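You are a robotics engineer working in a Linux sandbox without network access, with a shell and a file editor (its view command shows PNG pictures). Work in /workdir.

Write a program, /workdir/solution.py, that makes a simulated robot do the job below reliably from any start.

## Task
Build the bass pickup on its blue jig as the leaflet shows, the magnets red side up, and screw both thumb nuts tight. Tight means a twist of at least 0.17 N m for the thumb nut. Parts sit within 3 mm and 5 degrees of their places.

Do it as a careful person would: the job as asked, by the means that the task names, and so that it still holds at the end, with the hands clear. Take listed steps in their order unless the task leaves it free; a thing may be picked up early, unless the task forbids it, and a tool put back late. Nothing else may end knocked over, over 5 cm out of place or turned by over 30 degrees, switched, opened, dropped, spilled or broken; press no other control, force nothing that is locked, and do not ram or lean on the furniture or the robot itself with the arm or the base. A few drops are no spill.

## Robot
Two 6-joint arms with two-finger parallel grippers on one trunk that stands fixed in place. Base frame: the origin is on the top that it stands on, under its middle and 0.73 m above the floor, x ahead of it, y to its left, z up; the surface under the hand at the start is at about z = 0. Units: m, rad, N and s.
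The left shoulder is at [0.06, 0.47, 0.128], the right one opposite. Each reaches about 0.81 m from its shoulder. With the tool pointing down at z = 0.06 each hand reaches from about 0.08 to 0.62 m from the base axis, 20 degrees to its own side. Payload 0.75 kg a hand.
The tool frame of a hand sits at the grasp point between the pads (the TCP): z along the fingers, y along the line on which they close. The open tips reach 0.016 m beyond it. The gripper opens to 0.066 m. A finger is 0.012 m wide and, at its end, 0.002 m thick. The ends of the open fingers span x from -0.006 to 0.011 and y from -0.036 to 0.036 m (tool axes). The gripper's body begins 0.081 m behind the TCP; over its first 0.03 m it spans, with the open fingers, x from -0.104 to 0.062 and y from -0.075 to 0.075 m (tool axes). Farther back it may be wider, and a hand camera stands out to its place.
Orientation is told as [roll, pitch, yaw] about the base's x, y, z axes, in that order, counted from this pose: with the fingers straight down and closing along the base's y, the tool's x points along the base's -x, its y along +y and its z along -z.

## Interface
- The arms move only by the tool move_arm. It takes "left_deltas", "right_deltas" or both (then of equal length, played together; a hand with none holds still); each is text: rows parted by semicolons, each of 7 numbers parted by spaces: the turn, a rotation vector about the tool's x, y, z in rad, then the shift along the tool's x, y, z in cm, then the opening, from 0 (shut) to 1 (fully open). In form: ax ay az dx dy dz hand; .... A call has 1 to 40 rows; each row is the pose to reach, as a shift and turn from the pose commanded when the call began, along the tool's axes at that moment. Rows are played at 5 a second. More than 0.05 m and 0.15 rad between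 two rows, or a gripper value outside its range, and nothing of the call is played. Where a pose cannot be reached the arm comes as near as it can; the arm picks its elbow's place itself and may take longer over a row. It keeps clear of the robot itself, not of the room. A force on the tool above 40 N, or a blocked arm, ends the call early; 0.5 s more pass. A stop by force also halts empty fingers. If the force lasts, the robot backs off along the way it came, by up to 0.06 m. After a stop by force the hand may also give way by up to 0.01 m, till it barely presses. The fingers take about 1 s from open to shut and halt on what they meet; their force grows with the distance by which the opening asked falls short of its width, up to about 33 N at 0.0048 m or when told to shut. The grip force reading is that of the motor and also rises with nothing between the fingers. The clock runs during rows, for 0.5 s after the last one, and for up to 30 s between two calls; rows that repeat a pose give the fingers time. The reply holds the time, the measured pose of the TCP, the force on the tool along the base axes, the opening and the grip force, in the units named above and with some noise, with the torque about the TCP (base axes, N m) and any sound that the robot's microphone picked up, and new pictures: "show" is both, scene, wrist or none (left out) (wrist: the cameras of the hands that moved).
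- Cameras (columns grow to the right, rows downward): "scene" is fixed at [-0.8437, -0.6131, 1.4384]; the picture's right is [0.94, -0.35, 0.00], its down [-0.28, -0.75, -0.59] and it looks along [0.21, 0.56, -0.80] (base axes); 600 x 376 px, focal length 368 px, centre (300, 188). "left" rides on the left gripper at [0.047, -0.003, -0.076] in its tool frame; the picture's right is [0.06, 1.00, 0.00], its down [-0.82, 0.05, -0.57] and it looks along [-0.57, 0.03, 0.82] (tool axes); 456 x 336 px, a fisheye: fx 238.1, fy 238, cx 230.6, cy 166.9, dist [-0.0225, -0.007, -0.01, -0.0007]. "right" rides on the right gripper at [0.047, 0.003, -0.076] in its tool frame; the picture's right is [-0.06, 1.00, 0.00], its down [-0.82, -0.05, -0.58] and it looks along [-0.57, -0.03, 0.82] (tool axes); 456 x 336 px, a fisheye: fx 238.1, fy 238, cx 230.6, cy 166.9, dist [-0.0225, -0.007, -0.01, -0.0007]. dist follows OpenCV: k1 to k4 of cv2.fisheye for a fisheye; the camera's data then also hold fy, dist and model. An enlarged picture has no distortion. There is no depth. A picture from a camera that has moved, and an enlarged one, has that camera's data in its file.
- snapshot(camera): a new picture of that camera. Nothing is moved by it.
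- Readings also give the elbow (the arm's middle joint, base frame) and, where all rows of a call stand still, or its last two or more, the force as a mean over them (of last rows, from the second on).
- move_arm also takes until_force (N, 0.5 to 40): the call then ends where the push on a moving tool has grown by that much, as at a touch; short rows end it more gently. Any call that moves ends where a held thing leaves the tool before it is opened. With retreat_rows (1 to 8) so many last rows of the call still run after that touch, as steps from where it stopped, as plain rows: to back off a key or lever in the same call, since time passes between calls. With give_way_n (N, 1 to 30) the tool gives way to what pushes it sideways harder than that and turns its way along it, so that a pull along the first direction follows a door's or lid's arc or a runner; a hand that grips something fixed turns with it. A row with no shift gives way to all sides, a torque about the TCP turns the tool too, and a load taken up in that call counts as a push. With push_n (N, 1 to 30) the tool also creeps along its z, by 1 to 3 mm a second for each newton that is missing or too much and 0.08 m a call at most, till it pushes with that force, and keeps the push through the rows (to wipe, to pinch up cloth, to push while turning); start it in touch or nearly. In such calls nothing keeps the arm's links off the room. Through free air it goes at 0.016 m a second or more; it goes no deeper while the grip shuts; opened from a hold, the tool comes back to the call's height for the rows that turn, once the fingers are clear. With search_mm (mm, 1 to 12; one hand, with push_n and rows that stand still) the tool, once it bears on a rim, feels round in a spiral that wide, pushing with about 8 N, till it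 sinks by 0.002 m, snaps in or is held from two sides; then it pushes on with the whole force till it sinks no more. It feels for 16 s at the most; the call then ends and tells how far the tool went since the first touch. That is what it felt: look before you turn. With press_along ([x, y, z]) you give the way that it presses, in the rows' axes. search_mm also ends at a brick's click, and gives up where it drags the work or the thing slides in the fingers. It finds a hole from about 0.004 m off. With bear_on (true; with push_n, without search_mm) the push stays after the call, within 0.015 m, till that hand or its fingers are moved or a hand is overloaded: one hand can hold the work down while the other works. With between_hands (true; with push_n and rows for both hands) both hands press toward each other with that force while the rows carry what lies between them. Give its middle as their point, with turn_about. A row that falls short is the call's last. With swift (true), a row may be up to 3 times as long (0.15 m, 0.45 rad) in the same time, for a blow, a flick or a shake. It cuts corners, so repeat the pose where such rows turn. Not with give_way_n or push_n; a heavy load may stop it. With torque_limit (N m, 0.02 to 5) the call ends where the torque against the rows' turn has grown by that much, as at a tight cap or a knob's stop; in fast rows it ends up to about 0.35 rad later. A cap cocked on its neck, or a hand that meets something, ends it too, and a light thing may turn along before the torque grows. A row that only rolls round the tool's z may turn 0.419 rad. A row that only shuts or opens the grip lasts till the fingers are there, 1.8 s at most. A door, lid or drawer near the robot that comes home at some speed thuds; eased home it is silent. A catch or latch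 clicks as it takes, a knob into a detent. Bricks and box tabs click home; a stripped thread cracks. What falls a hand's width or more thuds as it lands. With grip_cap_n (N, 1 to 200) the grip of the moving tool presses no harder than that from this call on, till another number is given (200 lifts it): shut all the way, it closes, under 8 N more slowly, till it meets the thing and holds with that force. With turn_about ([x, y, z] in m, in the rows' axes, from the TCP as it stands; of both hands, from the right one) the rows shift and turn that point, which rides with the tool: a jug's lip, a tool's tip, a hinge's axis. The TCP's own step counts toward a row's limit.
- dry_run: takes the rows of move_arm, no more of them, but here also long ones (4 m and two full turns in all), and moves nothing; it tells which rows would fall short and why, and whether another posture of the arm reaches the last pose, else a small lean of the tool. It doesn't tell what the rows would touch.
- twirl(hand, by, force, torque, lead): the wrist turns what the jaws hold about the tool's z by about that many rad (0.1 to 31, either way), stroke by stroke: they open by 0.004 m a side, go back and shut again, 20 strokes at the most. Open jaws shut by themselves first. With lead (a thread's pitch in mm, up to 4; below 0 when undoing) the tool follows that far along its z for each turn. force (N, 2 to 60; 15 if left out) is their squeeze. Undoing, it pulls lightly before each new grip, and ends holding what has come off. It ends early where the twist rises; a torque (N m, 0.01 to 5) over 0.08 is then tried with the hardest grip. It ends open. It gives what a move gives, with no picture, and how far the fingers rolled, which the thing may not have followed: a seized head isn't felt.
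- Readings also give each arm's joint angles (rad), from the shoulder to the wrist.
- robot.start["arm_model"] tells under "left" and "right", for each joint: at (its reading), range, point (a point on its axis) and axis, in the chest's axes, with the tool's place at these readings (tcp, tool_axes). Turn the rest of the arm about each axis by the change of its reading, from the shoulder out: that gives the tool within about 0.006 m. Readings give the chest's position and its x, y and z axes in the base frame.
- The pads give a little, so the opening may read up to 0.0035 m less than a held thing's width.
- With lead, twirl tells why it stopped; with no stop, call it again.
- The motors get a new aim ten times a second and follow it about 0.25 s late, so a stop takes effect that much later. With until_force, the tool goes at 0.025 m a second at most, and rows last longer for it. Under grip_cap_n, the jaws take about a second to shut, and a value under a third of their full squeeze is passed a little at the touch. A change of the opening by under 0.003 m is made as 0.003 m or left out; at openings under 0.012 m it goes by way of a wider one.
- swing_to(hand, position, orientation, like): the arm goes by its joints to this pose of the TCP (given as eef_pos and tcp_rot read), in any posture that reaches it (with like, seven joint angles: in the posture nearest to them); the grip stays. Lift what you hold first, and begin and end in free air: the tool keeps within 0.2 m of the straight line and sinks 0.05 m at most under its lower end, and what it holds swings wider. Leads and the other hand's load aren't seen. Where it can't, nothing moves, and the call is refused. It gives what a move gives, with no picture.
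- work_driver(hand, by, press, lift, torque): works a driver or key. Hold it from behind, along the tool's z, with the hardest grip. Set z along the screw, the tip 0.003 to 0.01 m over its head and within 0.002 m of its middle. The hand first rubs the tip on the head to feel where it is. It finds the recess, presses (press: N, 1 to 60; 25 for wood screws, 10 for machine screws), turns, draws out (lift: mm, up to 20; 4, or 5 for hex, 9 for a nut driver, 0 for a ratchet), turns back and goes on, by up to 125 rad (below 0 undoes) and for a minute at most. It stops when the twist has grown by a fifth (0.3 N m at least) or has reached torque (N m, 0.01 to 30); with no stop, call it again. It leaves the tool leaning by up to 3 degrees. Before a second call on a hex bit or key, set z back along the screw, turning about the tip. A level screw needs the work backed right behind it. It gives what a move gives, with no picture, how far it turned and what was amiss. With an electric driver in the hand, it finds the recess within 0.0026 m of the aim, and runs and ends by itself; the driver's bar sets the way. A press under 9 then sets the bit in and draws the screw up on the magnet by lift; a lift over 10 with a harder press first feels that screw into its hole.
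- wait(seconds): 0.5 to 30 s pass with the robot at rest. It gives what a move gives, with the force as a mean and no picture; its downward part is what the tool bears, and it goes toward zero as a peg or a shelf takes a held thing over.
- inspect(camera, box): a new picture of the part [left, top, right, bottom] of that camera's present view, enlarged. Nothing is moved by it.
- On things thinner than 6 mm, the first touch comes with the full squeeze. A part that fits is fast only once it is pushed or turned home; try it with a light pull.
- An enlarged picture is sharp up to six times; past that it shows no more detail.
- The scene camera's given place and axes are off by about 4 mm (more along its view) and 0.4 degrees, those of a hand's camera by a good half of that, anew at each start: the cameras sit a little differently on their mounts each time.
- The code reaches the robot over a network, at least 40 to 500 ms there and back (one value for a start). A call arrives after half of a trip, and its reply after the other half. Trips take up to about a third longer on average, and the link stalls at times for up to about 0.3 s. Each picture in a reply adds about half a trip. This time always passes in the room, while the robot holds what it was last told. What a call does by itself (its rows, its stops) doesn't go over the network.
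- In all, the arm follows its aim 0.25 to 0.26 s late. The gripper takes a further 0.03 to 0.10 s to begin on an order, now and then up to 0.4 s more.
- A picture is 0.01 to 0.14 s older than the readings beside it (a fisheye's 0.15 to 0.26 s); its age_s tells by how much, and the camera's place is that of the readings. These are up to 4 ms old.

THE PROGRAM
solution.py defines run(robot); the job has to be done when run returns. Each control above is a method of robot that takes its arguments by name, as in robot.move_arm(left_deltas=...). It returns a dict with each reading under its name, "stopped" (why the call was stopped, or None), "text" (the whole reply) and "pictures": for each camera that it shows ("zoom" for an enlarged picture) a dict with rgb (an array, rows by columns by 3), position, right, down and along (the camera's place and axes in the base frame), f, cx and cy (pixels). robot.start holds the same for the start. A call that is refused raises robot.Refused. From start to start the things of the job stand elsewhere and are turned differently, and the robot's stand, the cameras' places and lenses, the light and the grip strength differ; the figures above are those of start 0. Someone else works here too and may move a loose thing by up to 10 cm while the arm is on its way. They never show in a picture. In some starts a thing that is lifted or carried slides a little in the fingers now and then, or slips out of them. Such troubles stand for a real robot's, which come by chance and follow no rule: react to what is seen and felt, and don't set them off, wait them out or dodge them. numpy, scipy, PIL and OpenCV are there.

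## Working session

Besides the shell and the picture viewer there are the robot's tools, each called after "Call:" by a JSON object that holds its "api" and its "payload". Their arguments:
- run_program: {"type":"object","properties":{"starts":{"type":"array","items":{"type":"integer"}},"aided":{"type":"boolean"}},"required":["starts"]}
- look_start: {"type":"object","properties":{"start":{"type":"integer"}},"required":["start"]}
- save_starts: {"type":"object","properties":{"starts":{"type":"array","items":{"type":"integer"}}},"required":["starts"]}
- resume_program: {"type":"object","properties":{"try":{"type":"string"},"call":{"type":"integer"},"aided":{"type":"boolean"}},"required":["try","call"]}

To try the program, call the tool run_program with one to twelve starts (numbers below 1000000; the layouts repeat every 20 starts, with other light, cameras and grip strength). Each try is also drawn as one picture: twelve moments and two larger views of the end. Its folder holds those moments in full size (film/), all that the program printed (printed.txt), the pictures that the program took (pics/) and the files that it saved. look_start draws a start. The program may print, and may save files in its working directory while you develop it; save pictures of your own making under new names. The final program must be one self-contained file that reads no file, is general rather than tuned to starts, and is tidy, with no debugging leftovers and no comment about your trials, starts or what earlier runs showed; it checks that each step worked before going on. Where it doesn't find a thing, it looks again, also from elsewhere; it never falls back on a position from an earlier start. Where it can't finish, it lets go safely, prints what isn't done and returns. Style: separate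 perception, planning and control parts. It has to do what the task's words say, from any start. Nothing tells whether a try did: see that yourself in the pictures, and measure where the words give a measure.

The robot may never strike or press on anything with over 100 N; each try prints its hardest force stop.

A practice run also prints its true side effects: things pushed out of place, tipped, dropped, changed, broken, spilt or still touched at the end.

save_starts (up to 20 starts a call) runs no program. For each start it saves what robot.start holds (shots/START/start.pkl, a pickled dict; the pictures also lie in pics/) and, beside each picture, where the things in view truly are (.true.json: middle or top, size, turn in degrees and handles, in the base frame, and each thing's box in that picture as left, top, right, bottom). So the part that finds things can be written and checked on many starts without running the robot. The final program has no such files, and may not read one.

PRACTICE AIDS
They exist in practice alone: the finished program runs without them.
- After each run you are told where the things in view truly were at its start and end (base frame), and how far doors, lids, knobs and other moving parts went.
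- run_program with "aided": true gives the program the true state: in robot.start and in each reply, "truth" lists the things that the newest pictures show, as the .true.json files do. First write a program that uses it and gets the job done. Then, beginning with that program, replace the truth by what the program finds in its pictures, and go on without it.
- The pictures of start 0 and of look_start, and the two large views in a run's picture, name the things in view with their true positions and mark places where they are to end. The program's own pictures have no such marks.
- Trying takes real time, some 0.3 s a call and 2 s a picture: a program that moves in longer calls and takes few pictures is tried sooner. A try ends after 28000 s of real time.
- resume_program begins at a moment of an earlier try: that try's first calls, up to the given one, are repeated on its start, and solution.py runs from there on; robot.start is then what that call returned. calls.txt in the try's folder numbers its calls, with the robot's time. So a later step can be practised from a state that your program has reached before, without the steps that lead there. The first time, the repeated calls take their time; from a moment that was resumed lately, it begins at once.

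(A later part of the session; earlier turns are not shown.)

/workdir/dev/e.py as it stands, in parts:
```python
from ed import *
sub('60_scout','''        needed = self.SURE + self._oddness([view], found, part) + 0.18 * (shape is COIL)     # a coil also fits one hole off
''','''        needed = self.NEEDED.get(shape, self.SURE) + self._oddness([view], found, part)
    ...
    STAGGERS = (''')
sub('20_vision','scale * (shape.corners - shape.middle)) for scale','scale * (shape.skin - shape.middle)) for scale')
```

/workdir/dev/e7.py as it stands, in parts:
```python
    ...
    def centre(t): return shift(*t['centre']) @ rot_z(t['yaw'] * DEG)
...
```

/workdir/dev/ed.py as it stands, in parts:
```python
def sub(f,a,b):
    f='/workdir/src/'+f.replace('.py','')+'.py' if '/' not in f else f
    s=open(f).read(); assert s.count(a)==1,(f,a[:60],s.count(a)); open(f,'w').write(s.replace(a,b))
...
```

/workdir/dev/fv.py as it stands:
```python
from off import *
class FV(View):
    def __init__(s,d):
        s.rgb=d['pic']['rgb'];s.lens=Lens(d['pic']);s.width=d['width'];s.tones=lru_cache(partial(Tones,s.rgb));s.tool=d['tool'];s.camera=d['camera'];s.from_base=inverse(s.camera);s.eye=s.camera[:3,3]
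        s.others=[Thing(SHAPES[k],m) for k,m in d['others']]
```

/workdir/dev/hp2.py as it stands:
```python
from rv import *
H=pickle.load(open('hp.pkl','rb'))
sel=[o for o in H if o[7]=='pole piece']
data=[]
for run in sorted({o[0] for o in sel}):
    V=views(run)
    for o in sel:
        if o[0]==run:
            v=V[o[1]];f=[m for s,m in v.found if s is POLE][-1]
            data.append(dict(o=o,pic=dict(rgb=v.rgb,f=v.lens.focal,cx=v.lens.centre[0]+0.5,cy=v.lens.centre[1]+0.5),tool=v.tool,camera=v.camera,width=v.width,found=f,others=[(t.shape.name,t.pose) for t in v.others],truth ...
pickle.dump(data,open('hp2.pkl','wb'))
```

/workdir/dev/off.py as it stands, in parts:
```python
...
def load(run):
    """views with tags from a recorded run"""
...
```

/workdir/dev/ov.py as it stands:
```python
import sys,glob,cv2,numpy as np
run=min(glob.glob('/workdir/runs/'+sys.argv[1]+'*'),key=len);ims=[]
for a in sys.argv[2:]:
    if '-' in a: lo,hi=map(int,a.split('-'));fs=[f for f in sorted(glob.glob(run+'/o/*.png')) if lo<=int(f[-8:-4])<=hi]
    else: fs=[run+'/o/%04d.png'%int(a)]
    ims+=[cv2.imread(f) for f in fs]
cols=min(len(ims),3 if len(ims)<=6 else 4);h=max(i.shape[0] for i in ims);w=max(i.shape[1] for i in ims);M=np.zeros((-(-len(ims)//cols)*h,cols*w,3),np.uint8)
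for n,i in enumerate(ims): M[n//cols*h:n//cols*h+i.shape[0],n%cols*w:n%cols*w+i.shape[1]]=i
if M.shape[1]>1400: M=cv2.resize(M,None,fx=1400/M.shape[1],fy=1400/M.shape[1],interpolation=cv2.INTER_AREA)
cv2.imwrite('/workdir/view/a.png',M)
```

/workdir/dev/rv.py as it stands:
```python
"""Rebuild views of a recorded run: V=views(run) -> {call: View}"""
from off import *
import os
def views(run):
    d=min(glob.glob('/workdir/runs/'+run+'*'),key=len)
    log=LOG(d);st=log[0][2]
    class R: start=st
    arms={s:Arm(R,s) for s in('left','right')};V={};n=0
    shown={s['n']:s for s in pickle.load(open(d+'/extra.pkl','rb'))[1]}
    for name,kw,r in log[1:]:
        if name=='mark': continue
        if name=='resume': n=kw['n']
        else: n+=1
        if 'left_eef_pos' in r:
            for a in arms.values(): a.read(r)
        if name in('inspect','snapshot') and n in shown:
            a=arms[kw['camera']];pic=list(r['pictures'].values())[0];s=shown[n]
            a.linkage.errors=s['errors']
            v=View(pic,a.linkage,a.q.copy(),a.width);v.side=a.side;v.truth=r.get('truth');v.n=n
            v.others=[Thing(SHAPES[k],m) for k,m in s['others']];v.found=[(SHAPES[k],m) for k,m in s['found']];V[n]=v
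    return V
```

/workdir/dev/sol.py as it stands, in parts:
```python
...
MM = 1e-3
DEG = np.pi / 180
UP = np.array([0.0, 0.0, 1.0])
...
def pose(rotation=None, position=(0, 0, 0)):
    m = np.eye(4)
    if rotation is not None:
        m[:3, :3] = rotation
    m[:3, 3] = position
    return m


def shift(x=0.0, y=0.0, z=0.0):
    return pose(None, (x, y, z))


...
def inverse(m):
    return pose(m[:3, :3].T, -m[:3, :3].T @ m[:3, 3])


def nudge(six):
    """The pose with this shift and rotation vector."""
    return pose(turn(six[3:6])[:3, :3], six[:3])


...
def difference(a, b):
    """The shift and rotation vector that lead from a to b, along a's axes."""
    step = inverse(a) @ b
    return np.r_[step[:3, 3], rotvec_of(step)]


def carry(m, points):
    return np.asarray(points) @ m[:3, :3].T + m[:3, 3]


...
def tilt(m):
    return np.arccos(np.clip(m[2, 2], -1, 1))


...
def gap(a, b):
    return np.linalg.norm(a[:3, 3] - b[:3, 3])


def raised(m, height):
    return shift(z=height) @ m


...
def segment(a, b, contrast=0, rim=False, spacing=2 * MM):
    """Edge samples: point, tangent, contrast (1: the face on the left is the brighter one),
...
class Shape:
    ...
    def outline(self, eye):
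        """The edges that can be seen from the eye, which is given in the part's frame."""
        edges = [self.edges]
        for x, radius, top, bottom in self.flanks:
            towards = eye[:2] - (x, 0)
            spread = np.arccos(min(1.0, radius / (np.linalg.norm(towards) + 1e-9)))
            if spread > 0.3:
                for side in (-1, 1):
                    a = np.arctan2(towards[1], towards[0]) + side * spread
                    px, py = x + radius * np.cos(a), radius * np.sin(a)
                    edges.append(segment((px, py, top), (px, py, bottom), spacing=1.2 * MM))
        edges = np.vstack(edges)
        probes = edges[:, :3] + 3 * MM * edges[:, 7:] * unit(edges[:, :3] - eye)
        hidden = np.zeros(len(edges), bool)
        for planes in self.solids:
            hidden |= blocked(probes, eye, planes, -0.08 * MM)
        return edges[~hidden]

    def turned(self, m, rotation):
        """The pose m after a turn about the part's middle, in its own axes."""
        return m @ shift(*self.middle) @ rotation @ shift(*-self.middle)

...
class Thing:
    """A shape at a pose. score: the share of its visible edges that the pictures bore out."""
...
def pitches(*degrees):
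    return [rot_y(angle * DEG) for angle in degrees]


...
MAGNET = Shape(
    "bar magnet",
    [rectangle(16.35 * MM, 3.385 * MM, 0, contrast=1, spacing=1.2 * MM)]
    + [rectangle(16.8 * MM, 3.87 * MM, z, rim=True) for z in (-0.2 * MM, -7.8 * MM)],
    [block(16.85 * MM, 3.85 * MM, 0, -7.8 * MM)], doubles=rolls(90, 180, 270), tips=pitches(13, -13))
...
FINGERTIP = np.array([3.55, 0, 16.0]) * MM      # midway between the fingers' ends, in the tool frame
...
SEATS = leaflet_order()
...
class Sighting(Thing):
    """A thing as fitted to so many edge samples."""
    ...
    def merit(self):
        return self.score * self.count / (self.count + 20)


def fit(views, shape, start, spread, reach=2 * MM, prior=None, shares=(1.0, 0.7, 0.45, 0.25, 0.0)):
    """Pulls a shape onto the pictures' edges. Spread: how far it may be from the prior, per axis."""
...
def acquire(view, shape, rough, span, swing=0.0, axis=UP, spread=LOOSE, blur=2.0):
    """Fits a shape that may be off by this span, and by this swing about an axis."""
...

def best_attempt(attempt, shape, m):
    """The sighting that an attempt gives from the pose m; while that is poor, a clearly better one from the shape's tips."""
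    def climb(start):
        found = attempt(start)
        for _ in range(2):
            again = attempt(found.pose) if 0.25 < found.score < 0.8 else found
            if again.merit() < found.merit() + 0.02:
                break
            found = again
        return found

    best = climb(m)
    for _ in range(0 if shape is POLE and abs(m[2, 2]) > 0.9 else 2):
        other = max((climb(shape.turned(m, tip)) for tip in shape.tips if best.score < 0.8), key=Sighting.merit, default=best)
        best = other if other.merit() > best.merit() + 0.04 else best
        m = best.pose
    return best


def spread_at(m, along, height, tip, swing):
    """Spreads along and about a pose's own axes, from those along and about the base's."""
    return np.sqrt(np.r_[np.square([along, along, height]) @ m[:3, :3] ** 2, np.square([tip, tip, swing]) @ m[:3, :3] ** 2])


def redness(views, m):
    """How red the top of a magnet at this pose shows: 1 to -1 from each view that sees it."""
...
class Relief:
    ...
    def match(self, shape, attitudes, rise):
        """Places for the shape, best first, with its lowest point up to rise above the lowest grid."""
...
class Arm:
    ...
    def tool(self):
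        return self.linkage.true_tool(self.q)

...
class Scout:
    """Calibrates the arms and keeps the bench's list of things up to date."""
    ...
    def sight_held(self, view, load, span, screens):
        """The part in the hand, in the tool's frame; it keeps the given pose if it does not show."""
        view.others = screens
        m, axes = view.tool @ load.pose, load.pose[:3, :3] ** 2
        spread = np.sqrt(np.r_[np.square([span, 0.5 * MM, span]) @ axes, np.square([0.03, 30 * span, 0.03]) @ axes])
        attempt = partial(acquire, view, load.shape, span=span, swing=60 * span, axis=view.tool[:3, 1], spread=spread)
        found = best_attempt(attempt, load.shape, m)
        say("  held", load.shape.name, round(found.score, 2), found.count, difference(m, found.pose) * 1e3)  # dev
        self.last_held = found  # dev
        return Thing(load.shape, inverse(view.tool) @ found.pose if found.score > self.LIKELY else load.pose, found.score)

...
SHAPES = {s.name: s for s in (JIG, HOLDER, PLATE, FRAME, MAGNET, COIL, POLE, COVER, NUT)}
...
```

```bash
cd /workdir; cat dev/ed.py; cp -r src /tmp/src_0140; cd dev; python3 - <<'E'
from ed import *
sub('10_parts','''            if spread > 0.3:
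                for side in (-1, 1):
                    a = np.arctan2(towards[1], towards[0]) + side * spread
                    px, py = x + radius * np.cos(a), radius * np.sin(a)
                    edges.append(segment((px, py, top), (px, py, bottom), spacing=1.2 * MM))
''','''            if spread > 0.3:
                foreshortening = np.linalg.norm(eye - (x, 0, top)) / np.linalg.norm(towards)
                for side in (-1, 1):
                    a = np.arctan2(towards[1], towards[0]) + side * spread
                    px, py = x + radius * np.cos(a), radius * np.sin(a)
                    edges.append(segment((px, py, top), (px, py, bottom), spacing=0.6 * MM * max(2, foreshortening)))
''')
sub('60_scout','''        m, axes = view.tool @ load.pose, load.pose[:3, :3] ** 2
        spread = np.sqrt(np.r_[np.square([span, 0.5 * MM, span]) @ axes, np.square([0.03, 30 * span, 0.03]) @ axes])
        attempt = partial(acquire, view, load.shape, span=span, swing=60 * span, axis=view.tool[:3, 1], spread=spread)
        found = best_attempt(attempt, load.shape, m)
''','''        shape, m, axes = load.shape, view.tool @ load.pose, load.pose[:3, :3] ** 2
        pivot = 0.06 if shape.is_round else 30 * span
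        spread = np.sqrt(np.r_[np.square([span, 0.5 * MM, span]) @ axes, np.square([0.03, pivot, 0.03]) @ axes])
        attempt = partial(acquire, view, shape, span=span, spread=spread)
        if shape.is_round:      # its tilt shows so faintly that it has to be clearly borne out
            pads = view.tool @ shift(*FINGERTIP - 3 * MM * UP)
            pivoted = (attempt(pads @ pitch @ inverse(pads) @ m) for pitch in pitches(-46, -36, -26, -16, -8, 8, 16, 26, 36, 46))
            found = clearly_best(attempt(m), pivoted)
        else:
            found = best_attempt(partial(attempt, swing=2 * pivot, axis=view.tool[:3, 1]), shape, m)
''')
sub('20_vision','''def best_attempt(attempt, shape, m):''','''def clearly_best(found, rivals):
    """The sighting, unless one of its rivals is clearly better."""
    rival = max(rivals, key=Sighting.merit, default=found)
    return rival if rival.merit() > found.merit() + 0.04 else found


def best_attempt(attempt, shape, m):''')
sub('20_vision','''        other = max((climb(shape.turned(m, tip)) for tip in shape.tips if best.score < 0.8), key=Sighting.merit, default=best)
        best = other if other.merit() > best.merit() + 0.04 else best
''','''        best = clearly_best(best, (climb(shape.turned(m, tip)) for tip in shape.tips if best.score < 0.8))
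''')
E
cd ..; python3 build.py; cd dev
sed -i 's/sel=\[o for o in H if o\[7\]==.pole piece.\]/sel=[o for o in H if o[7] in("pole piece","thumb nut")]/; s/if s is POLE/if s.name==o[7]/' hp2.py; python3 hp2.py
cat > hp6.py <<'E'
from fv import *
import sol
from multiprocessing import Pool
sol.say=lambda *a:None
D=pickle.load(open('hp2.pkl','rb'))
def one(d):
    o=d['o'];v=FV(d);S=SHAPES[o[7]];oth=[t for t in v.others if t.shape is not S or gap(t.pose,d['found'])>0.004]
    m=d['found']@inverse(nudge(np.array(o[3])*1e-3))
    class C: pass
    t=time.process_time();f=Scout.sight_held(C,v,Thing(S,inverse(v.tool)@m),5*MM if o[6]!=2 else 1.5*MM,oth);p=v.tool@f.pose
    return f.score,min(tilt(p),np.pi-tilt(p))/DEG,difference(m,p)*1e3,time.process_time()-t
if __name__=='__main__':
    R=Pool(2).map(one,D)
    for d,r in zip(D,R):
        o=d['o']
        if abs(r[1]-o[5])>3 or r[0]<0.6 or np.abs(r[2][:3]).max()>2.5: print(o[0],o[1],o[7],'true',o[5],'old %.0f'%o[4],'new %.2f t%.0f'%r[:2],r[2])
    print(len(D),np.mean([r[3] for r in R]))
E
python3 hp6.py
```

```text
def sub(f,a,b):
    f='/workdir/src/'+f.replace('.py','')+'.py' if '/' not in f else f
    s=open(f).read(); assert s.count(a)==1,(f,a[:60],s.count(a)); open(f,'w').write(s.replace(a,b))
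def between(f,a,b,new):
    """replace from the start of a up to (not including) b"""
    f='/workdir/src/'+f.replace('.py','')+'.py'
    s=open(f).read(); assert s.count(a)==1,(f,a,s.count(a)); i=s.index(a); j=s.index(b,i) if b else len(s); open(f,'w').write(s[:i]+new+s[j:])multiprocessing.pool.RemoteTraceback: 
"""
Traceback (most recent call last):
  File "/workdir/dev/hp6.py", line 10, in one
    t=time.process_time();f=Scout.sight_held(C,v,Thing(S,inverse(v.tool)@m),5*MM if o[6]!=2 else 1.5*MM,oth);p=v.tool@f.pose
                            ~~~~~~~~~~~~~~~~^^^^^^^^^^^^^^^^^^^^^^^^^^^^^^^^^^^^^^^^^^^^^^^^^^^^^^^^^^^^^^^^
  File "/workdir/dev/sol.py", line 1855, in sight_held
    return Thing(load.shape, inverse(view.tool) @ found.pose if found.score > self.LIKELY else load.pose, found.score)
                                                                              ^^^^^^^^^^^
AttributeError: type object 'C' has no attribute 'LIKELY'
"""

The above exception was the direct cause of the following exception:

Traceback (most recent call last):
  File "/workdir/dev/hp6.py", line 13, in <module>
    R=Pool(2).map(one,D)
AttributeError: type object 'C' has no attribute 'LIKELY'
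```

```bash
cd /workdir/dev; sed -i 's/class C: pass/class C: LIKELY=Scout.LIKELY/' hp6.py; python3 hp6.py
```

```text
022_start0 362 pole piece true 10 old 1 new 0.53 t1 [-1.34 -0.23  0.63 -1.59 16.43  0.  ]
022_start17 287 pole piece true 8 old 0 new 0.58 t2 [ -0.04  -0.04   0.48  29.98 -16.03   0.  ]
022_start7 397 pole piece true 6 old 0 new 0.90 t0 [-0.    0.   -0.27  0.03  0.28  0.  ]
022_start7 466 pole piece true 6 old 1 new 0.88 t1 [-0.    0.   -0.09  6.9  -6.92  0.  ]
023_start31 423 pole piece true 12 old 1 new 0.73 t1 [ 0.    0.08  0.24 -5.56  1.53 -0.  ]
023_start32 447 pole piece true 6 old 1 new 0.86 t0 [ 0.   -0.    0.1  -4.99  2.14  0.  ]
023_start33 685 thumb nut true 0 old 29 new 0.84 t28 [  1.63  -0.1    1.86  28.14 481.42   1.67]
023_start36 699 thumb nut true 0 old 5 new 0.56 t1 [-0.47  0.06  2.5  -2.95 -3.89  0.02]
297 0.30996933366666674
```

```bash
cd /workdir/dev; python3 ov.py 023_start33 675-700; grep -n "^\[6[6-9][0-9]" ../runs/023_start33/dev.txt | cut -c1-200 | head -60; python3 - <<'E'
from fv import *
D=pickle.load(open('hp2.pkl','rb'))
for d in D:
    if d['o'][:2]==('023_start33',685): print([t for t in d['truth'] if 'nut' in t['name']])
E
```

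```text
474:[662 1277s] === STATE 16 real 2734
475:[662 1277s] MOVE thumb nut 16 [204.8 -60.9 25.0] (right seat cost 0.01 lean 0.00 0.00 open 37.60 drop 0.00 [324.4 -24.1 87.0])
476:[665 1284s]   sight thumb nut 0.72 74 [-0.7 0.5 -0.0 0.1 0.3 -0.1]
477:[670 1292s]    settle 4 False [0.4 1.7 0.1 3.5 -7.2 10.0]
478:[671 1294s]    settle 0 True [0.4 -0.3 0.7 -2.7 -1.5 -1.2]
479:[672 1295s]   gripped 22.40 32.90 [-0.1 0.7 0.7 -3.7 -2.2 -0.6]
480:[675 1300s]   held thumb nut 0.74 61 [-0.3 0.3 0.6 -7.0 -2.7 -0.0]
481:[675 1300s]   stack jig 0.93 70 [-0.9 -0.5 -1.2 -0.8 0.7 -0.5]
482:[677 1302s]   held thumb nut 0.72 61 [0.1 -0.0 -0.2 -11.4 -1.7 -0.0]
483:[677 1302s]   stack jig 0.92 74 [-0.7 0.4 0.1 -1.0 0.4 0.6]
484:[679 1306s]    settle 2 True [0.2 -0.5 -0.2 0.8 21.3 -2.1]
485:[680 1309s]   in 14.09 5.50 2.01
486:[681 1311s]   in 11.34 5.50 8.29
487:[682 1315s]    STOP row 2 (right hand): it sank and bears again, or is held from two sides ()
488:[682 1315s]    felt ([-0.5 1.0 -5.5]) [-0.4 0.0 0.8] 22.40
489:[682 1315s]   in 5.62 5.50 8.85
490:[682 1315s]   in 5.62 5.50 8.85
491:[685 1319s]   held thumb nut 0.84 69 [2.3 -0.2 0.4 30.9 495.3 -5.7]
492:[685 1319s]   stack jig 0.97 62 [0.7 -0.6 -0.1 -0.1 -1.1 0.2]
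493:[686 1322s]    settle 1 False [-0.1 31.9 -10.4 41.7 58.8 116.2]
494:[688 1325s]   held thumb nut 0.85 69 [-0.2 0.1 0.1 -0.8 -3.1 -0.0]
495:[688 1325s]   stack jig 0.93 105 [-0.6 0.1 0.5 -3.5 -0.2 -0.1]
496:[689 1326s]    settle 1 True [0.1 -0.6 -0.9 -4.7 0.3 0.1]
497:[690 1328s]   in 11.54 5.50 0.22
498:[691 1330s]   in 6.36 5.50 1.51
499:[691 1330s]   in 6.36 5.50 1.51
500:[695 1334s]   nut 0.64 77 [0.4 -1.0 0.3] in tool [-0.9 0.6 6.4]
501:[696 1337s]    settle 1 False [-46.7 16.5 -37.7 -43.5 308.9 242.1]
502:[699 1340s]   nut 0.70 61 [-0.0 0.4 -0.5] in tool [-49.4 -24.2 30.0]
[{'name': 'thumb nut', 'centre': [0.32, 0.095, 0.066], 'size': [0.024, 0.024, 0.026], 'yaw': 61.0, 'tilt': 0, 'foot_top_z': [0.053, 0.079]}]
```

View /workdir/view/a.png

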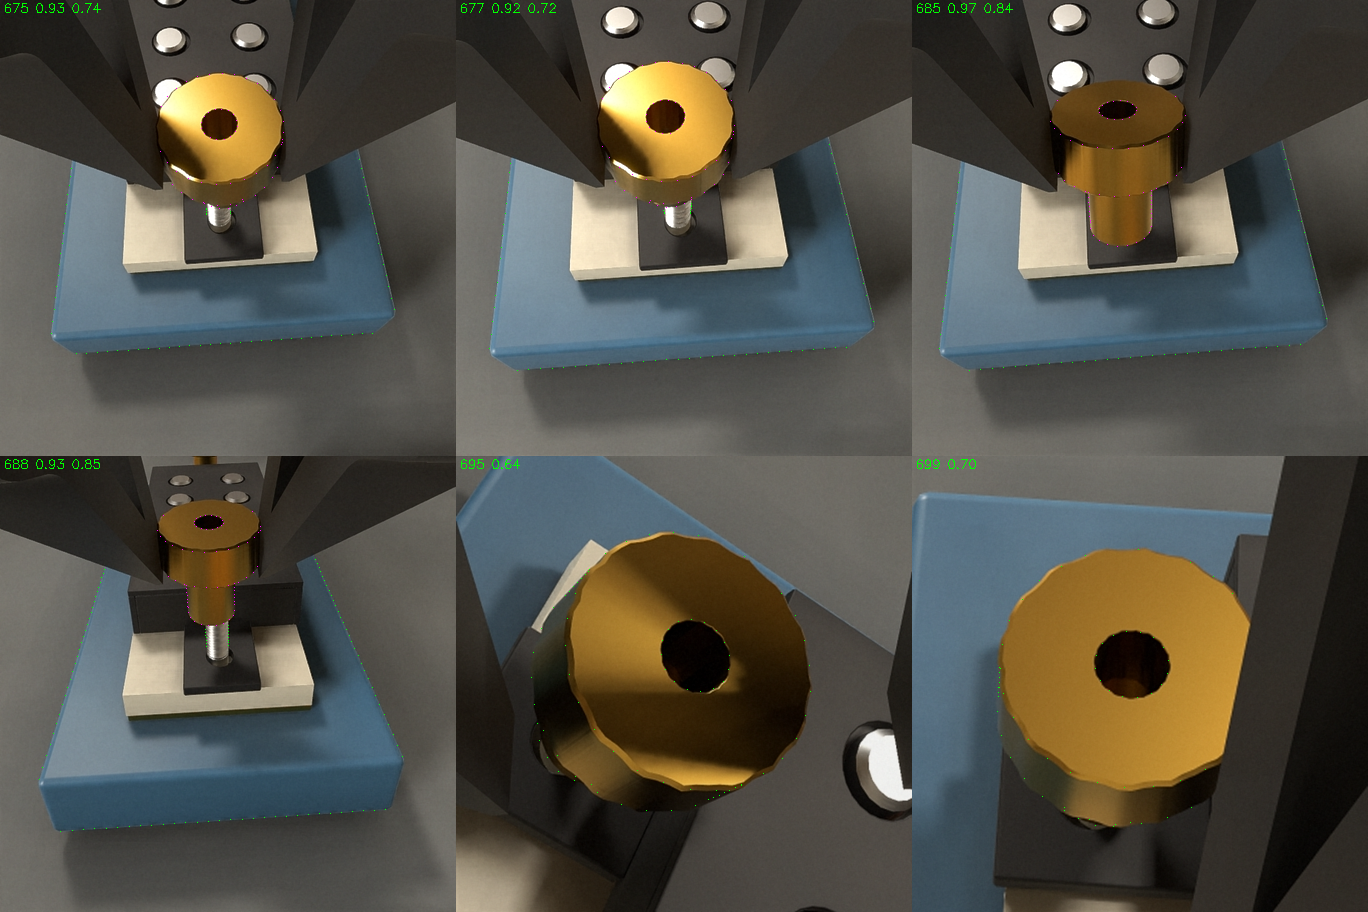

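```bash
cd /workdir/dev; cat > sc1.py <<'E'
from rv import *
import re
from multiprocessing import Pool
def one(d):
    run=d.split('/')[-1];V=views(run);out=[]
    shown=pickle.load(open(d+'/extra.pkl','rb'))[1];lines={}
    for l in open(d+'/dev.txt'):
        m=re.match(r'\[(\d+) \d+s\]\s+seated (.*?) ([\d.]+) (\d+) \[(.*)\] (\d+)',l)
        if m: lines.setdefault(int(m[1]),[]).append((m[2],float(m[3]),int(m[4]),[float(x) for x in m[5].split()],int(m[6])))
    for n,L in lines.items():
        if n not in V: continue
        v=V[n];S=[s for s in shown if s['n']==n]
        if len(S)!=len(L): continue
        for l,s in zip(L,S):
            out.append(dict(run=run,n=n,l=l,pic=dict(rgb=v.rgb,f=v.lens.focal,cx=v.lens.centre[0]+0.5,cy=v.lens.centre[1]+0.5),tool=v.tool,camera=v.camera,width=v.width,found=s['found'],others=s['others'],truth=v.truth))
    return out
if __name__=='__main__':
    out=sum(Pool(2).map(one,sorted(glob.glob('/workdir/runs/02[23]_start*'))),[])
    pickle.dump(out,open('sc1.pkl','wb'));print(Counter(o['l'][0] for o in out))
    print([t for t in out[5]['truth']][:30])
E
python3 sc1.py | cut -c1-1500
```

```text
Counter({'pole piece': 236, 'bar magnet': 201, 'wound coil': 89, 'baseplate': 24, 'spacer frame': 23, 'pickup cover': 13})
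[{'name': 'baseplate', 'centre': [0.32, 0.034, 0.041], 'size': [0.14, 0.05, 0.002], 'yaw': -90.0, 'tilt': 0, 'foot_top_z': [0.04, 0.043]}, {'name': 'spacer frame', 'centre': [0.32, 0.035, 0.047], 'size': [0.14, 0.05, 0.008], 'yaw': -90.0, 'tilt': 0, 'foot_top_z': [0.043, 0.051]}, {'name': 'bar magnet', 'centre': [0.32, 0.011, 0.051], 'size': [0.034, 0.008, 0.008], 'yaw': -90.0, 'tilt': 16, 'foot_top_z': [0.042, 0.059]}, {'name': 'bar magnet', 'centre': [0.32, 0.054, 0.046], 'size': [0.034, 0.008, 0.008], 'yaw': 90.0, 'tilt': 0, 'foot_top_z': [0.043, 0.05]}, {'name': 'wound coil', 'centre': [0.166, -0.162, 0.015], 'size': [0.088, 0.022, 0.018], 'yaw': -98.0, 'tilt': 39, 'foot_top_z': [-0.003, 0.034]}, {'name': 'wound coil', 'centre': [0.429, -0.203, 0.021], 'size': [0.088, 0.022, 0.018], 'yaw': -92.0, 'tilt': 0, 'foot_top_z': [0.012, 0.03]}, {'name': 'pole piece', 'centre': [0.384, -0.043, 0.025], 'size': [0.01, 0.01, 0.025], 'yaw': 57.0, 'tilt': 0, 'foot_top_z': [0.012, 0.037]}, {'name': 'pole piece', 'centre': [0.465, -0.234, 0.025], 'size': [0.01, 0.01, 0.025], 'yaw': -45.0, 'tilt': 0, 'foot_top_z': [0.012, 0.037]}, {'name': 'pole piece', 'centre': [0.234, -0.257, 0.025], 'size': [0.01, 0.01, 0.025], 'yaw': 106.0, 'tilt': 0, 'foot_top_z': [0.012, 0.037]}, {'name': 'pole piece', 'centre': [0.316, -0.244, 0.025], 'size': [0.01, 0.01, 0.025], 'yaw': 46.0, 'tilt': 0, 'foot_top_z': [0.012, 0.037]}, {'name': 'pole piece', 'centre': [0.438, -0.102, 0.025], 'size': [0.01, 0.01, 0.0
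```

```bash
cd /workdir/dev; cat > sc2.py <<'E'
from fv import *
import sol
from multiprocessing import Pool
D=pickle.load(open('sc1.pkl','rb'))
Z={'baseplate':41,'spacer frame':46.5,'bar magnet':46,'wound coil':55.5,'pole piece':55,'pickup cover':59}
def label(d):
    seat=SEATS[d['l'][4]];jig=[m for k,m in d['others'] if k=='jig'][0];p=carry(jig@seat.offset,seat.shape.middle)
    ts=[t for t in d['truth'] or [] if t['name']==seat.shape.name and np.hypot(*(np.array(t['centre'][:2])-p[:2]))<0.008]
    if not ts: return 'none'
    t=max(ts,key=lambda t:t['centre'][2])
    dz=t['centre'][2]*1e3-Z[seat.shape.name];tl=min(t['tilt'],180-t['tilt']) if seat.shape.two_faced else t['tilt']
    return 'ok' if abs(dz)<1.6 and tl<=2 else 'dz%.0f t%d'%(dz,tl)
def passes(seat,score,count,p):
    return (count>12 and np.hypot(*p[:2,3])<2.5*MM and tilt(p)<3*DEG and abs(p[2,3])<min(2.2*MM,0.4*seat.entry))*(2 if score>0.7 else int(score>0.55))
def one(d):
    v=FV(d);seat=SEATS[d['l'][4]];jig=[m for k,m in d['others'] if k=='jig'][0];m=jig@seat.offset
    if seat.shape is MAGNET: v.others=[Thing(t.shape,raised(t.pose,-2*MM)) for t in v.others]
    spread = spread_at(m, 0.6 * MM, 3 * MM, 0.03, 0.015)
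    rises=np.arange(0, seat.entry + 2 * MM, 2 * MM)
    if MODE==0: fits = [fit([v], seat.shape, raised(m, rise), spread, 1.2 * MM) for rise in rises]
    else: fits = [acquire(v, seat.shape, m, 1.5*MM, spread=spread, blur=1)]+[fit([v], seat.shape, raised(m, rise), spread, 1.2 * MM) for rise in rises[1:]]
    found = fits[0] if fits[0].score > 0.8 else max(fits, key=Sighting.support)
    if seat.shape is MAGNET and redness([v], found.pose) <= 0: found.score = 0.0
    p=inverse(m)@found.pose
    return found.score,found.count,p,passes(seat,found.score,found.count,p),fits[0].score
if __name__=='__main__':
  for MODE in (0,1):
    R=Pool(2).map(one,D);C=Counter()
    for d,r in zip(D,R):
        lb=label(d);C[d['l'][0],lb if lb in('ok','none') else 'off',r[3]]+=1
        if MODE==1 and ((lb=='ok' and r[3]<1) or (lb!='ok' and r[3])): print(d['run'],d['n'],d['l'][0],d['l'][4],lb,'%.2f %d'%r[:2],difference(np.eye(4),r[2])*1e3,'first %.2f'%r[4])
    for k in sorted({k[:2] for k in C}): print(k,[C[(*k,j)] for j in range(3)])
E
python3 sc2.py
```

```text
('bar magnet', 'none') [0, 0, 14]
('bar magnet', 'off') [86, 4, 0]
('bar magnet', 'ok') [4, 2, 91]
('baseplate', 'none') [1, 0, 3]
('baseplate', 'ok') [0, 0, 20]
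('pickup cover', 'none') [0, 0, 1]
('pickup cover', 'off') [0, 0, 2]
('pickup cover', 'ok') [0, 2, 8]
('pole piece', 'none') [20, 1, 22]
('pole piece', 'ok') [22, 2, 169]
('spacer frame', 'none') [0, 0, 3]
('spacer frame', 'ok') [0, 0, 20]
('wound coil', 'none') [15, 3, 7]
('wound coil', 'off') [15, 0, 0]
('wound coil', 'ok') [4, 3, 42]
022_start0 513 pole piece 8 ok 0.00 0 [ 1.22  1.27 -0.78  0.    0.    0.  ] first 0.00
022_start0 513 pole piece 10 ok 0.00 0 [ 1.13  1.18 -0.72  0.    0.    0.  ] first 0.00
022_start0 542 pickup cover 14 dz2 t2 0.84 266 [  1.18   0.43   1.25   7.43 -21.79   1.88] first 0.84
022_start10 439 pole piece 6 ok 0.00 0 [ 1.72 -0.66 -0.82  0.    0.    0.  ] first 0.00
022_start10 439 pole piece 8 ok 0.00 0 [ 1.67 -0.64 -0.81  0.    0.    0.  ] first 0.00
022_start16 181 bar magnet 2 ok 0.69 108 [-0.39 -0.12  2.51 -3.27 -3.47  4.14] first 0.68
022_start3 113 baseplate 0 none 0.96 40 [-0.11 -0.31 -1.68 -0.49 18.89 -0.64] first 0.96
022_start3 138 spacer frame 1 none 0.98 355 [ 1.66  0.45 -0.2   4.72 -2.02 -0.79] first 0.98
022_start3 158 bar magnet 2 none 0.92 100 [  0.24  -0.1    0.7   -2.05  -9.22 -13.85] first 0.92
022_start3 199 bar magnet 2 none 0.82 100 [-0.17  0.17 -0.29  3.45 10.63 -9.59] first 0.82
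022_start3 199 bar magnet 3 none 0.70 100 [  0.23  -0.05   0.52  -0.87 -10.02   1.56] first 0.70
022_start3 201 bar magnet 3 none 0.78 91 [ 0.    0.03 -0.45  6.49 -2.04  0.79] first 0.77
022_start3 203 bar magnet 3 none 0.97 100 [  0.26  -0.09   0.94  -2.71 -10.9    1.56] first 0.97
022_start3 231 wound coil 4 none 0.90 170 [  0.14  -0.33  -0.31 -10.54   0.11   1.15] first 0.90
022_start7 535 pole piece 8 ok 0.00 0 [ 1.02  1.21 -0.97  0.    0.    0.  ] first 0.00
022_start7 535 pole piece 10 ok 0.00 0 [ 1.12  1.33 -1.06  0.    0.    0.  ] first 0.00
022_start7 563 pickup cover 14 dz2 t2 0.89 276 [-0.48 -0.43  1.61 -1.27 33.53  4.37] first 0.89
023_start23 165 baseplate 0 none 0.91 112 [ 0.44  0.48  0.14 -0.2  -1.76 -1.44] first 0.91
023_start23 187 spacer frame 1 none 0.94 352 [ 1.38 -0.14 -0.17  4.86 -1.27  3.01] first 0.94
023_start23 210 bar magnet 2 none 0.85 100 [-0.22  0.05  0.18 -0.71 -2.85 16.2 ] first 0.85
023_start23 234 bar magnet 2 none 0.84 100 [-0.03  0.3  -0.47  1.9  -0.5   8.85] first 0.84
023_start23 234 bar magnet 3 none 0.88 100 [-0.17 -0.32  0.01 -1.01 -2.59 -1.  ] first 0.88
023_start23 236 bar magnet 3 none 0.77 91 [-0.32 -0.38 -0.01 34.19 -0.73  0.24] first 0.77
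023_start23 238 bar magnet 3 none 0.87 100 [-0.22 -0.35  0.06 -1.2  -0.37  0.45] first 0.87
023_start23 264 wound coil 4 none 0.94 144 [-0.16 -0.13 -0.42 -3.28 -0.76  0.62] first 0.94
023_start23 283 wound coil 4 none 0.93 121 [ 1.47 -0.1  -0.06 10.95 -2.    0.54] first 0.93
023_start23 283 wound coil 5 none 0.87 151 [ 1.83  0.05  0.35 -0.35  7.35  1.46] first 0.87
023_start23 285 wound coil 4 none 0.86 159 [-0.33  1.88  0.85 -0.78  0.02  1.  ] first 0.86
023_start23 285 wound coil 5 none 0.78 217 [0.09 1.84 1.03 4.   1.73 2.96] first 0.78
023_start23 287 wound coil 4 none 0.94 171 [-0.66 -0.08 -0.56 32.81 -7.41 -1.51] first 0.94
023_start23 287 wound coil 5 none 0.95 159 [-0.31 -0.01 -0.47  7.05 -7.1   1.03] first 0.95
023_start23 308 pole piece 6 none 0.94 40 [-0.33 -0.21  0.26 -0.36 -4.66  0.  ] first 0.94
023_start23 333 pole piece 7 none 0.88 42 [ 0.28 -0.23  0.76 -4.52 -1.14 -0.  ] first 0.88
023_start23 352 pole piece 8 none 0.92 42 [-0.15  0.03  0.81  0.59 -6.47 -0.  ] first 0.92
023_start23 388 pole piece 9 none 0.97 42 [ 0.36 -0.03  0.22  0.17 -2.03 -0.  ] first 0.97
023_start23 413 pole piece 10 none 0.94 42 [ 0.39  0.41  0.46 -6.    1.31  0.  ] first 0.94
023_start23 432 pole piece 11 none 0.95 42 [-0.13 -0.07  0.63  1.09 -2.4   0.  ] first 0.95
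023_start23 455 pole piece 12 none 0.88 42 [-0.12 -0.11  0.12  1.98 -9.48  0.  ] first 0.88
023_start23 482 pole piece 10 none 0.79 18 [ 1.57  0.77 -1.46  0.27 -1.17 -0.  ] first 0.79
023_start23 482 pole piece 12 none 0.84 32 [ 0.31  0.53 -1.06 -1.59 -3.25  0.  ] first 0.84
023_start23 484 pole piece 6 none 0.86 40 [ 1.93  0.08 -0.29 -2.08 -3.43 -0.  ] first 0.86
023_start23 484 pole piece 7 none 0.79 40 [-0.72 -0.43 -1.56 -2.62 -1.91  0.  ] first 0.79
023_start23 484 pole piece 8 none 0.82 40 [ 1.56  0.16 -0.22 -5.64 -0.53 -0.  ] first 0.82
023_start23 484 pole piece 9 none 0.72 40 [-1.3  -0.58 -0.99 -5.61 -0.1  -0.  ] first 0.72
023_start23 484 pole piece 10 none 0.81 41 [ 1.1   0.31 -0.23 -2.09  0.7   0.  ] first 0.81
023_start23 484 pole piece 11 none 0.70 40 [-1.86 -0.5  -0.53 -4.44  0.43  0.  ] first 0.70
023_start23 486 pole piece 6 none 0.82 40 [ 0.99 -0.45 -0.36  1.31 -4.13  0.  ] first 0.82
023_start23 486 pole piece 8 none 0.80 40 [ 0.68 -0.28 -0.39  0.33 -3.14  0.  ] first 0.80
023_start23 486 pole piece 9 none 0.81 40 [ 1.01 -0.11 -1.08  1.83 -5.57  0.  ] first 0.81
023_start23 486 pole piece 10 none 0.84 40 [ 0.09 -0.06 -1.   -0.11 -2.34  0.  ] first 0.84
023_start23 486 pole piece 11 none 0.86 40 [ 0.64  0.07 -1.01  0.81 -0.6   0.  ] first 0.86
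023_start23 486 pole piece 13 none 0.93 20 [-0.49 -0.2  -1.87  1.75 -3.58 -0.  ] first 0.93
023_start23 489 pole piece 9 none 0.98 42 [-0.17 -0.42  1.08  2.05 -8.63  0.  ] first 0.98
023_start23 489 pole piece 11 none 0.90 42 [ -0.13  -0.18   1.    -0.08 -11.43   0.  ] first 0.90
023_start23 514 pickup cover 14 none 0.89 258 [-0.34  0.23 -0.13  9.5   7.8  -2.48] first 0.89
023_start26 271 bar magnet 2 dz8 t0 0.62 100 [-1.61 -1.23 -0.91 -2.29 -6.07  5.77] first 0.62
023_start26 274 bar magnet 2 dz8 t0 0.61 100 [ 0.57 -0.18 -1.54  3.61  8.53  7.28] first 0.61
023_start26 444 bar magnet 2 dz8 t0 0.64 99 [ 0.75  1.18 -1.3   1.34  4.06 -2.06] first 0.64
023_start26 451 bar magnet 2 dz8 t0 0.60 100 [ 0.87  1.08 -1.13  1.78  9.16 -0.09] first 0.60
023_start26 510 bar magnet 2 dz8 t0 0.64 98 [ 0.41  1.45 -1.52 -0.45  3.25  2.21] first 0.64
023_start26 517 bar magnet 2 dz8 t0 0.59 100 [ 0.32  1.17 -0.81  2.37  7.93  1.72] first 0.59
023_start26 565 bar magnet 2 dz8 t0 0.63 100 [ 0.74  1.55 -1.09  0.98  1.93  0.35] first 0.63
023_start26 569 bar magnet 2 dz8 t0 0.62 100 [ -1.88   0.81  -0.76   9.47 -10.08   1.94] first 0.62
023_start28 423 bar magnet 2 dz8 t0 0.66 100 [-0.37  0.85 -0.38  2.01  0.4   4.18] first 0.66
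023_start28 600 bar magnet 2 dz8 t0 0.64 100 [-0.06 -1.14  0.33 -1.87 -0.43 -2.83] first 0.64
023_start28 604 bar magnet 2 dz8 t0 0.63 100 [-0.5  -1.21 -1.01 -1.46 -4.69 -2.77] first 0.63
023_start29 300 baseplate 0 none 0.94 110 [ 0.76  0.75 -0.13 -1.22 -4.94  0.11] first 0.94
023_start29 302 baseplate 0 none 0.98 97 [ 0.27  0.64 -0.89 -0.07 -1.16 -2.71] first 0.98
023_start29 328 spacer frame 1 none 0.96 351 [-0.96  0.08 -0.47  4.24  2.59  4.32] first 0.96
023_start29 351 bar magnet 2 none 0.96 100 [-0.03 -0.46 -0.16 -2.84  7.73  0.69] first 0.96
023_start29 376 bar magnet 2 none 0.82 98 [ 0.41  0.26 -0.71 -0.6  -2.63  2.77] first 0.82
023_start29 376 bar magnet 3 none 0.87 100 [ -0.23  -0.07  -0.74  -3.58 -18.27 -10.5 ] first 0.87
023_start29 378 bar magnet 3 none 0.77 91 [-0.49 -0.15 -0.03 18.1   8.43 -5.97] first 0.77
023_start29 408 wound coil 4 none 0.94 151 [ 0.41 -0.04 -0.33 10.29  4.82  4.74] first 0.94
023_start29 429 wound coil 4 none 0.93 120 [-1.36 -0.59 -0.23 16.94 15.14  0.85] first 0.93
023_start29 429 wound coil 5 none 0.93 140 [-1.4  -0.2  -0.33  5.1   9.61 -0.53] first 0.93
023_start29 431 wound coil 4 none 0.62 155 [-1.73  1.3   1.23  0.5   1.67  0.98] first 0.62
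023_start29 433 wound coil 4 none 0.95 159 [-0.26 -0.52 -0.35  7.03 -4.92 -0.32] first 0.95
023_start29 433 wound coil 5 none 0.96 159 [-0.26 -0.2  -0.44  7.15 -3.89  0.62] first 0.96
023_start29 538 pole piece 6 none 0.59 40 [ 0.09 -0.99 -0.84 -8.75 -1.5  -0.  ] first 0.59
023_start29 545 pole piece 6 none 0.58 40 [ 0.91 -0.49 -0.73  3.48  0.23 -0.  ] first 0.58
023_start29 611 pole piece 6 none 0.93 42 [  0.01   0.04   0.19   2.67 -12.57   0.  ] first 0.93
023_start29 641 pole piece 7 none 0.87 40 [-0.3   0.34  0.81 -1.85  0.84 -0.  ] first 0.87
023_start29 666 pole piece 8 none 0.95 42 [-0.25  0.42  0.11  8.72 -2.84 -0.  ] first 0.95
023_start29 689 pole piece 9 none 0.92 42 [ 0.4  -0.24  0.4  -1.68 -0.92 -0.  ] first 0.92
023_start29 710 pole piece 10 none 0.97 40 [ 0.14 -0.31  0.29  2.3   2.41  0.  ] first 0.97
023_start29 735 pole piece 11 none 0.95 42 [-0.24 -0.38  0.39 -7.66 -1.06  0.  ] first 0.95
023_start29 836 pole piece 12 none 0.94 42 [-0.3   0.16  0.14  1.7  -6.27 -0.  ] first 0.94
023_start31 542 pole piece 6 ok 0.00 0 [ 1.09  1.52 -0.88  0.    0.    0.  ] first 0.00
023_start31 542 pole piece 8 ok 0.00 0 [ 1.01  1.41 -0.81  0.    0.    0.  ] first 0.00
023_start31 542 pole piece 10 ok 0.00 0 [ 1.12  1.56 -0.9   0.    0.    0.  ] first 0.00
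023_start32 580 pole piece 6 ok 0.42 9 [-0.02  0.08 22.05  1.11 -0.11 -0.  ] first 0.00
023_start32 580 pole piece 8 ok 0.00 0 [ 0.99  1.34 -0.78  0.    0.    0.  ] first 0.00
023_start32 580 pole piece 10 ok 0.00 0 [ 1.09  1.48 -0.86  0.    0.    0.  ] first 0.00
023_start33 244 bar magnet 3 ok 0.70 104 [ 0.19  0.27  8.34 22.94 -0.92 -0.28] first 0.68
023_start33 519 pole piece 7 ok 0.00 0 [-0.08  1.87 -0.8   0.    0.    0.  ] first 0.00
023_start33 519 pole piece 9 ok 0.00 0 [-0.08  1.76 -0.75  0.    0.    0.  ] first 0.00
023_start38 565 pole piece 6 ok 0.00 0 [ 1.52 -0.55 -1.17  0.    0.    0.  ] first 0.00
023_start38 565 pole piece 8 ok 0.00 0 [ 1.49 -0.53 -1.14  0.    0.    0.  ] first 0.00
('bar magnet', 'none') [0, 0, 14]
('bar magnet', 'off') [79, 11, 0]
('bar magnet', 'ok') [2, 2, 93]
('baseplate', 'none') [0, 0, 4]
('baseplate', 'ok') [0, 0, 20]
('pickup cover', 'none') [0, 0, 1]
('pickup cover', 'off') [0, 0, 2]
('pickup cover', 'ok') [0, 0, 10]
('pole piece', 'none') [11, 3, 29]
('pole piece', 'ok') [16, 1, 176]
('spacer frame', 'none') [0, 0, 3]
('spacer frame', 'ok') [0, 0, 20]
('wound coil', 'none') [11, 1, 13]
('wound coil', 'off') [15, 0, 0]
('wound coil', 'ok') [0, 1, 48]
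```

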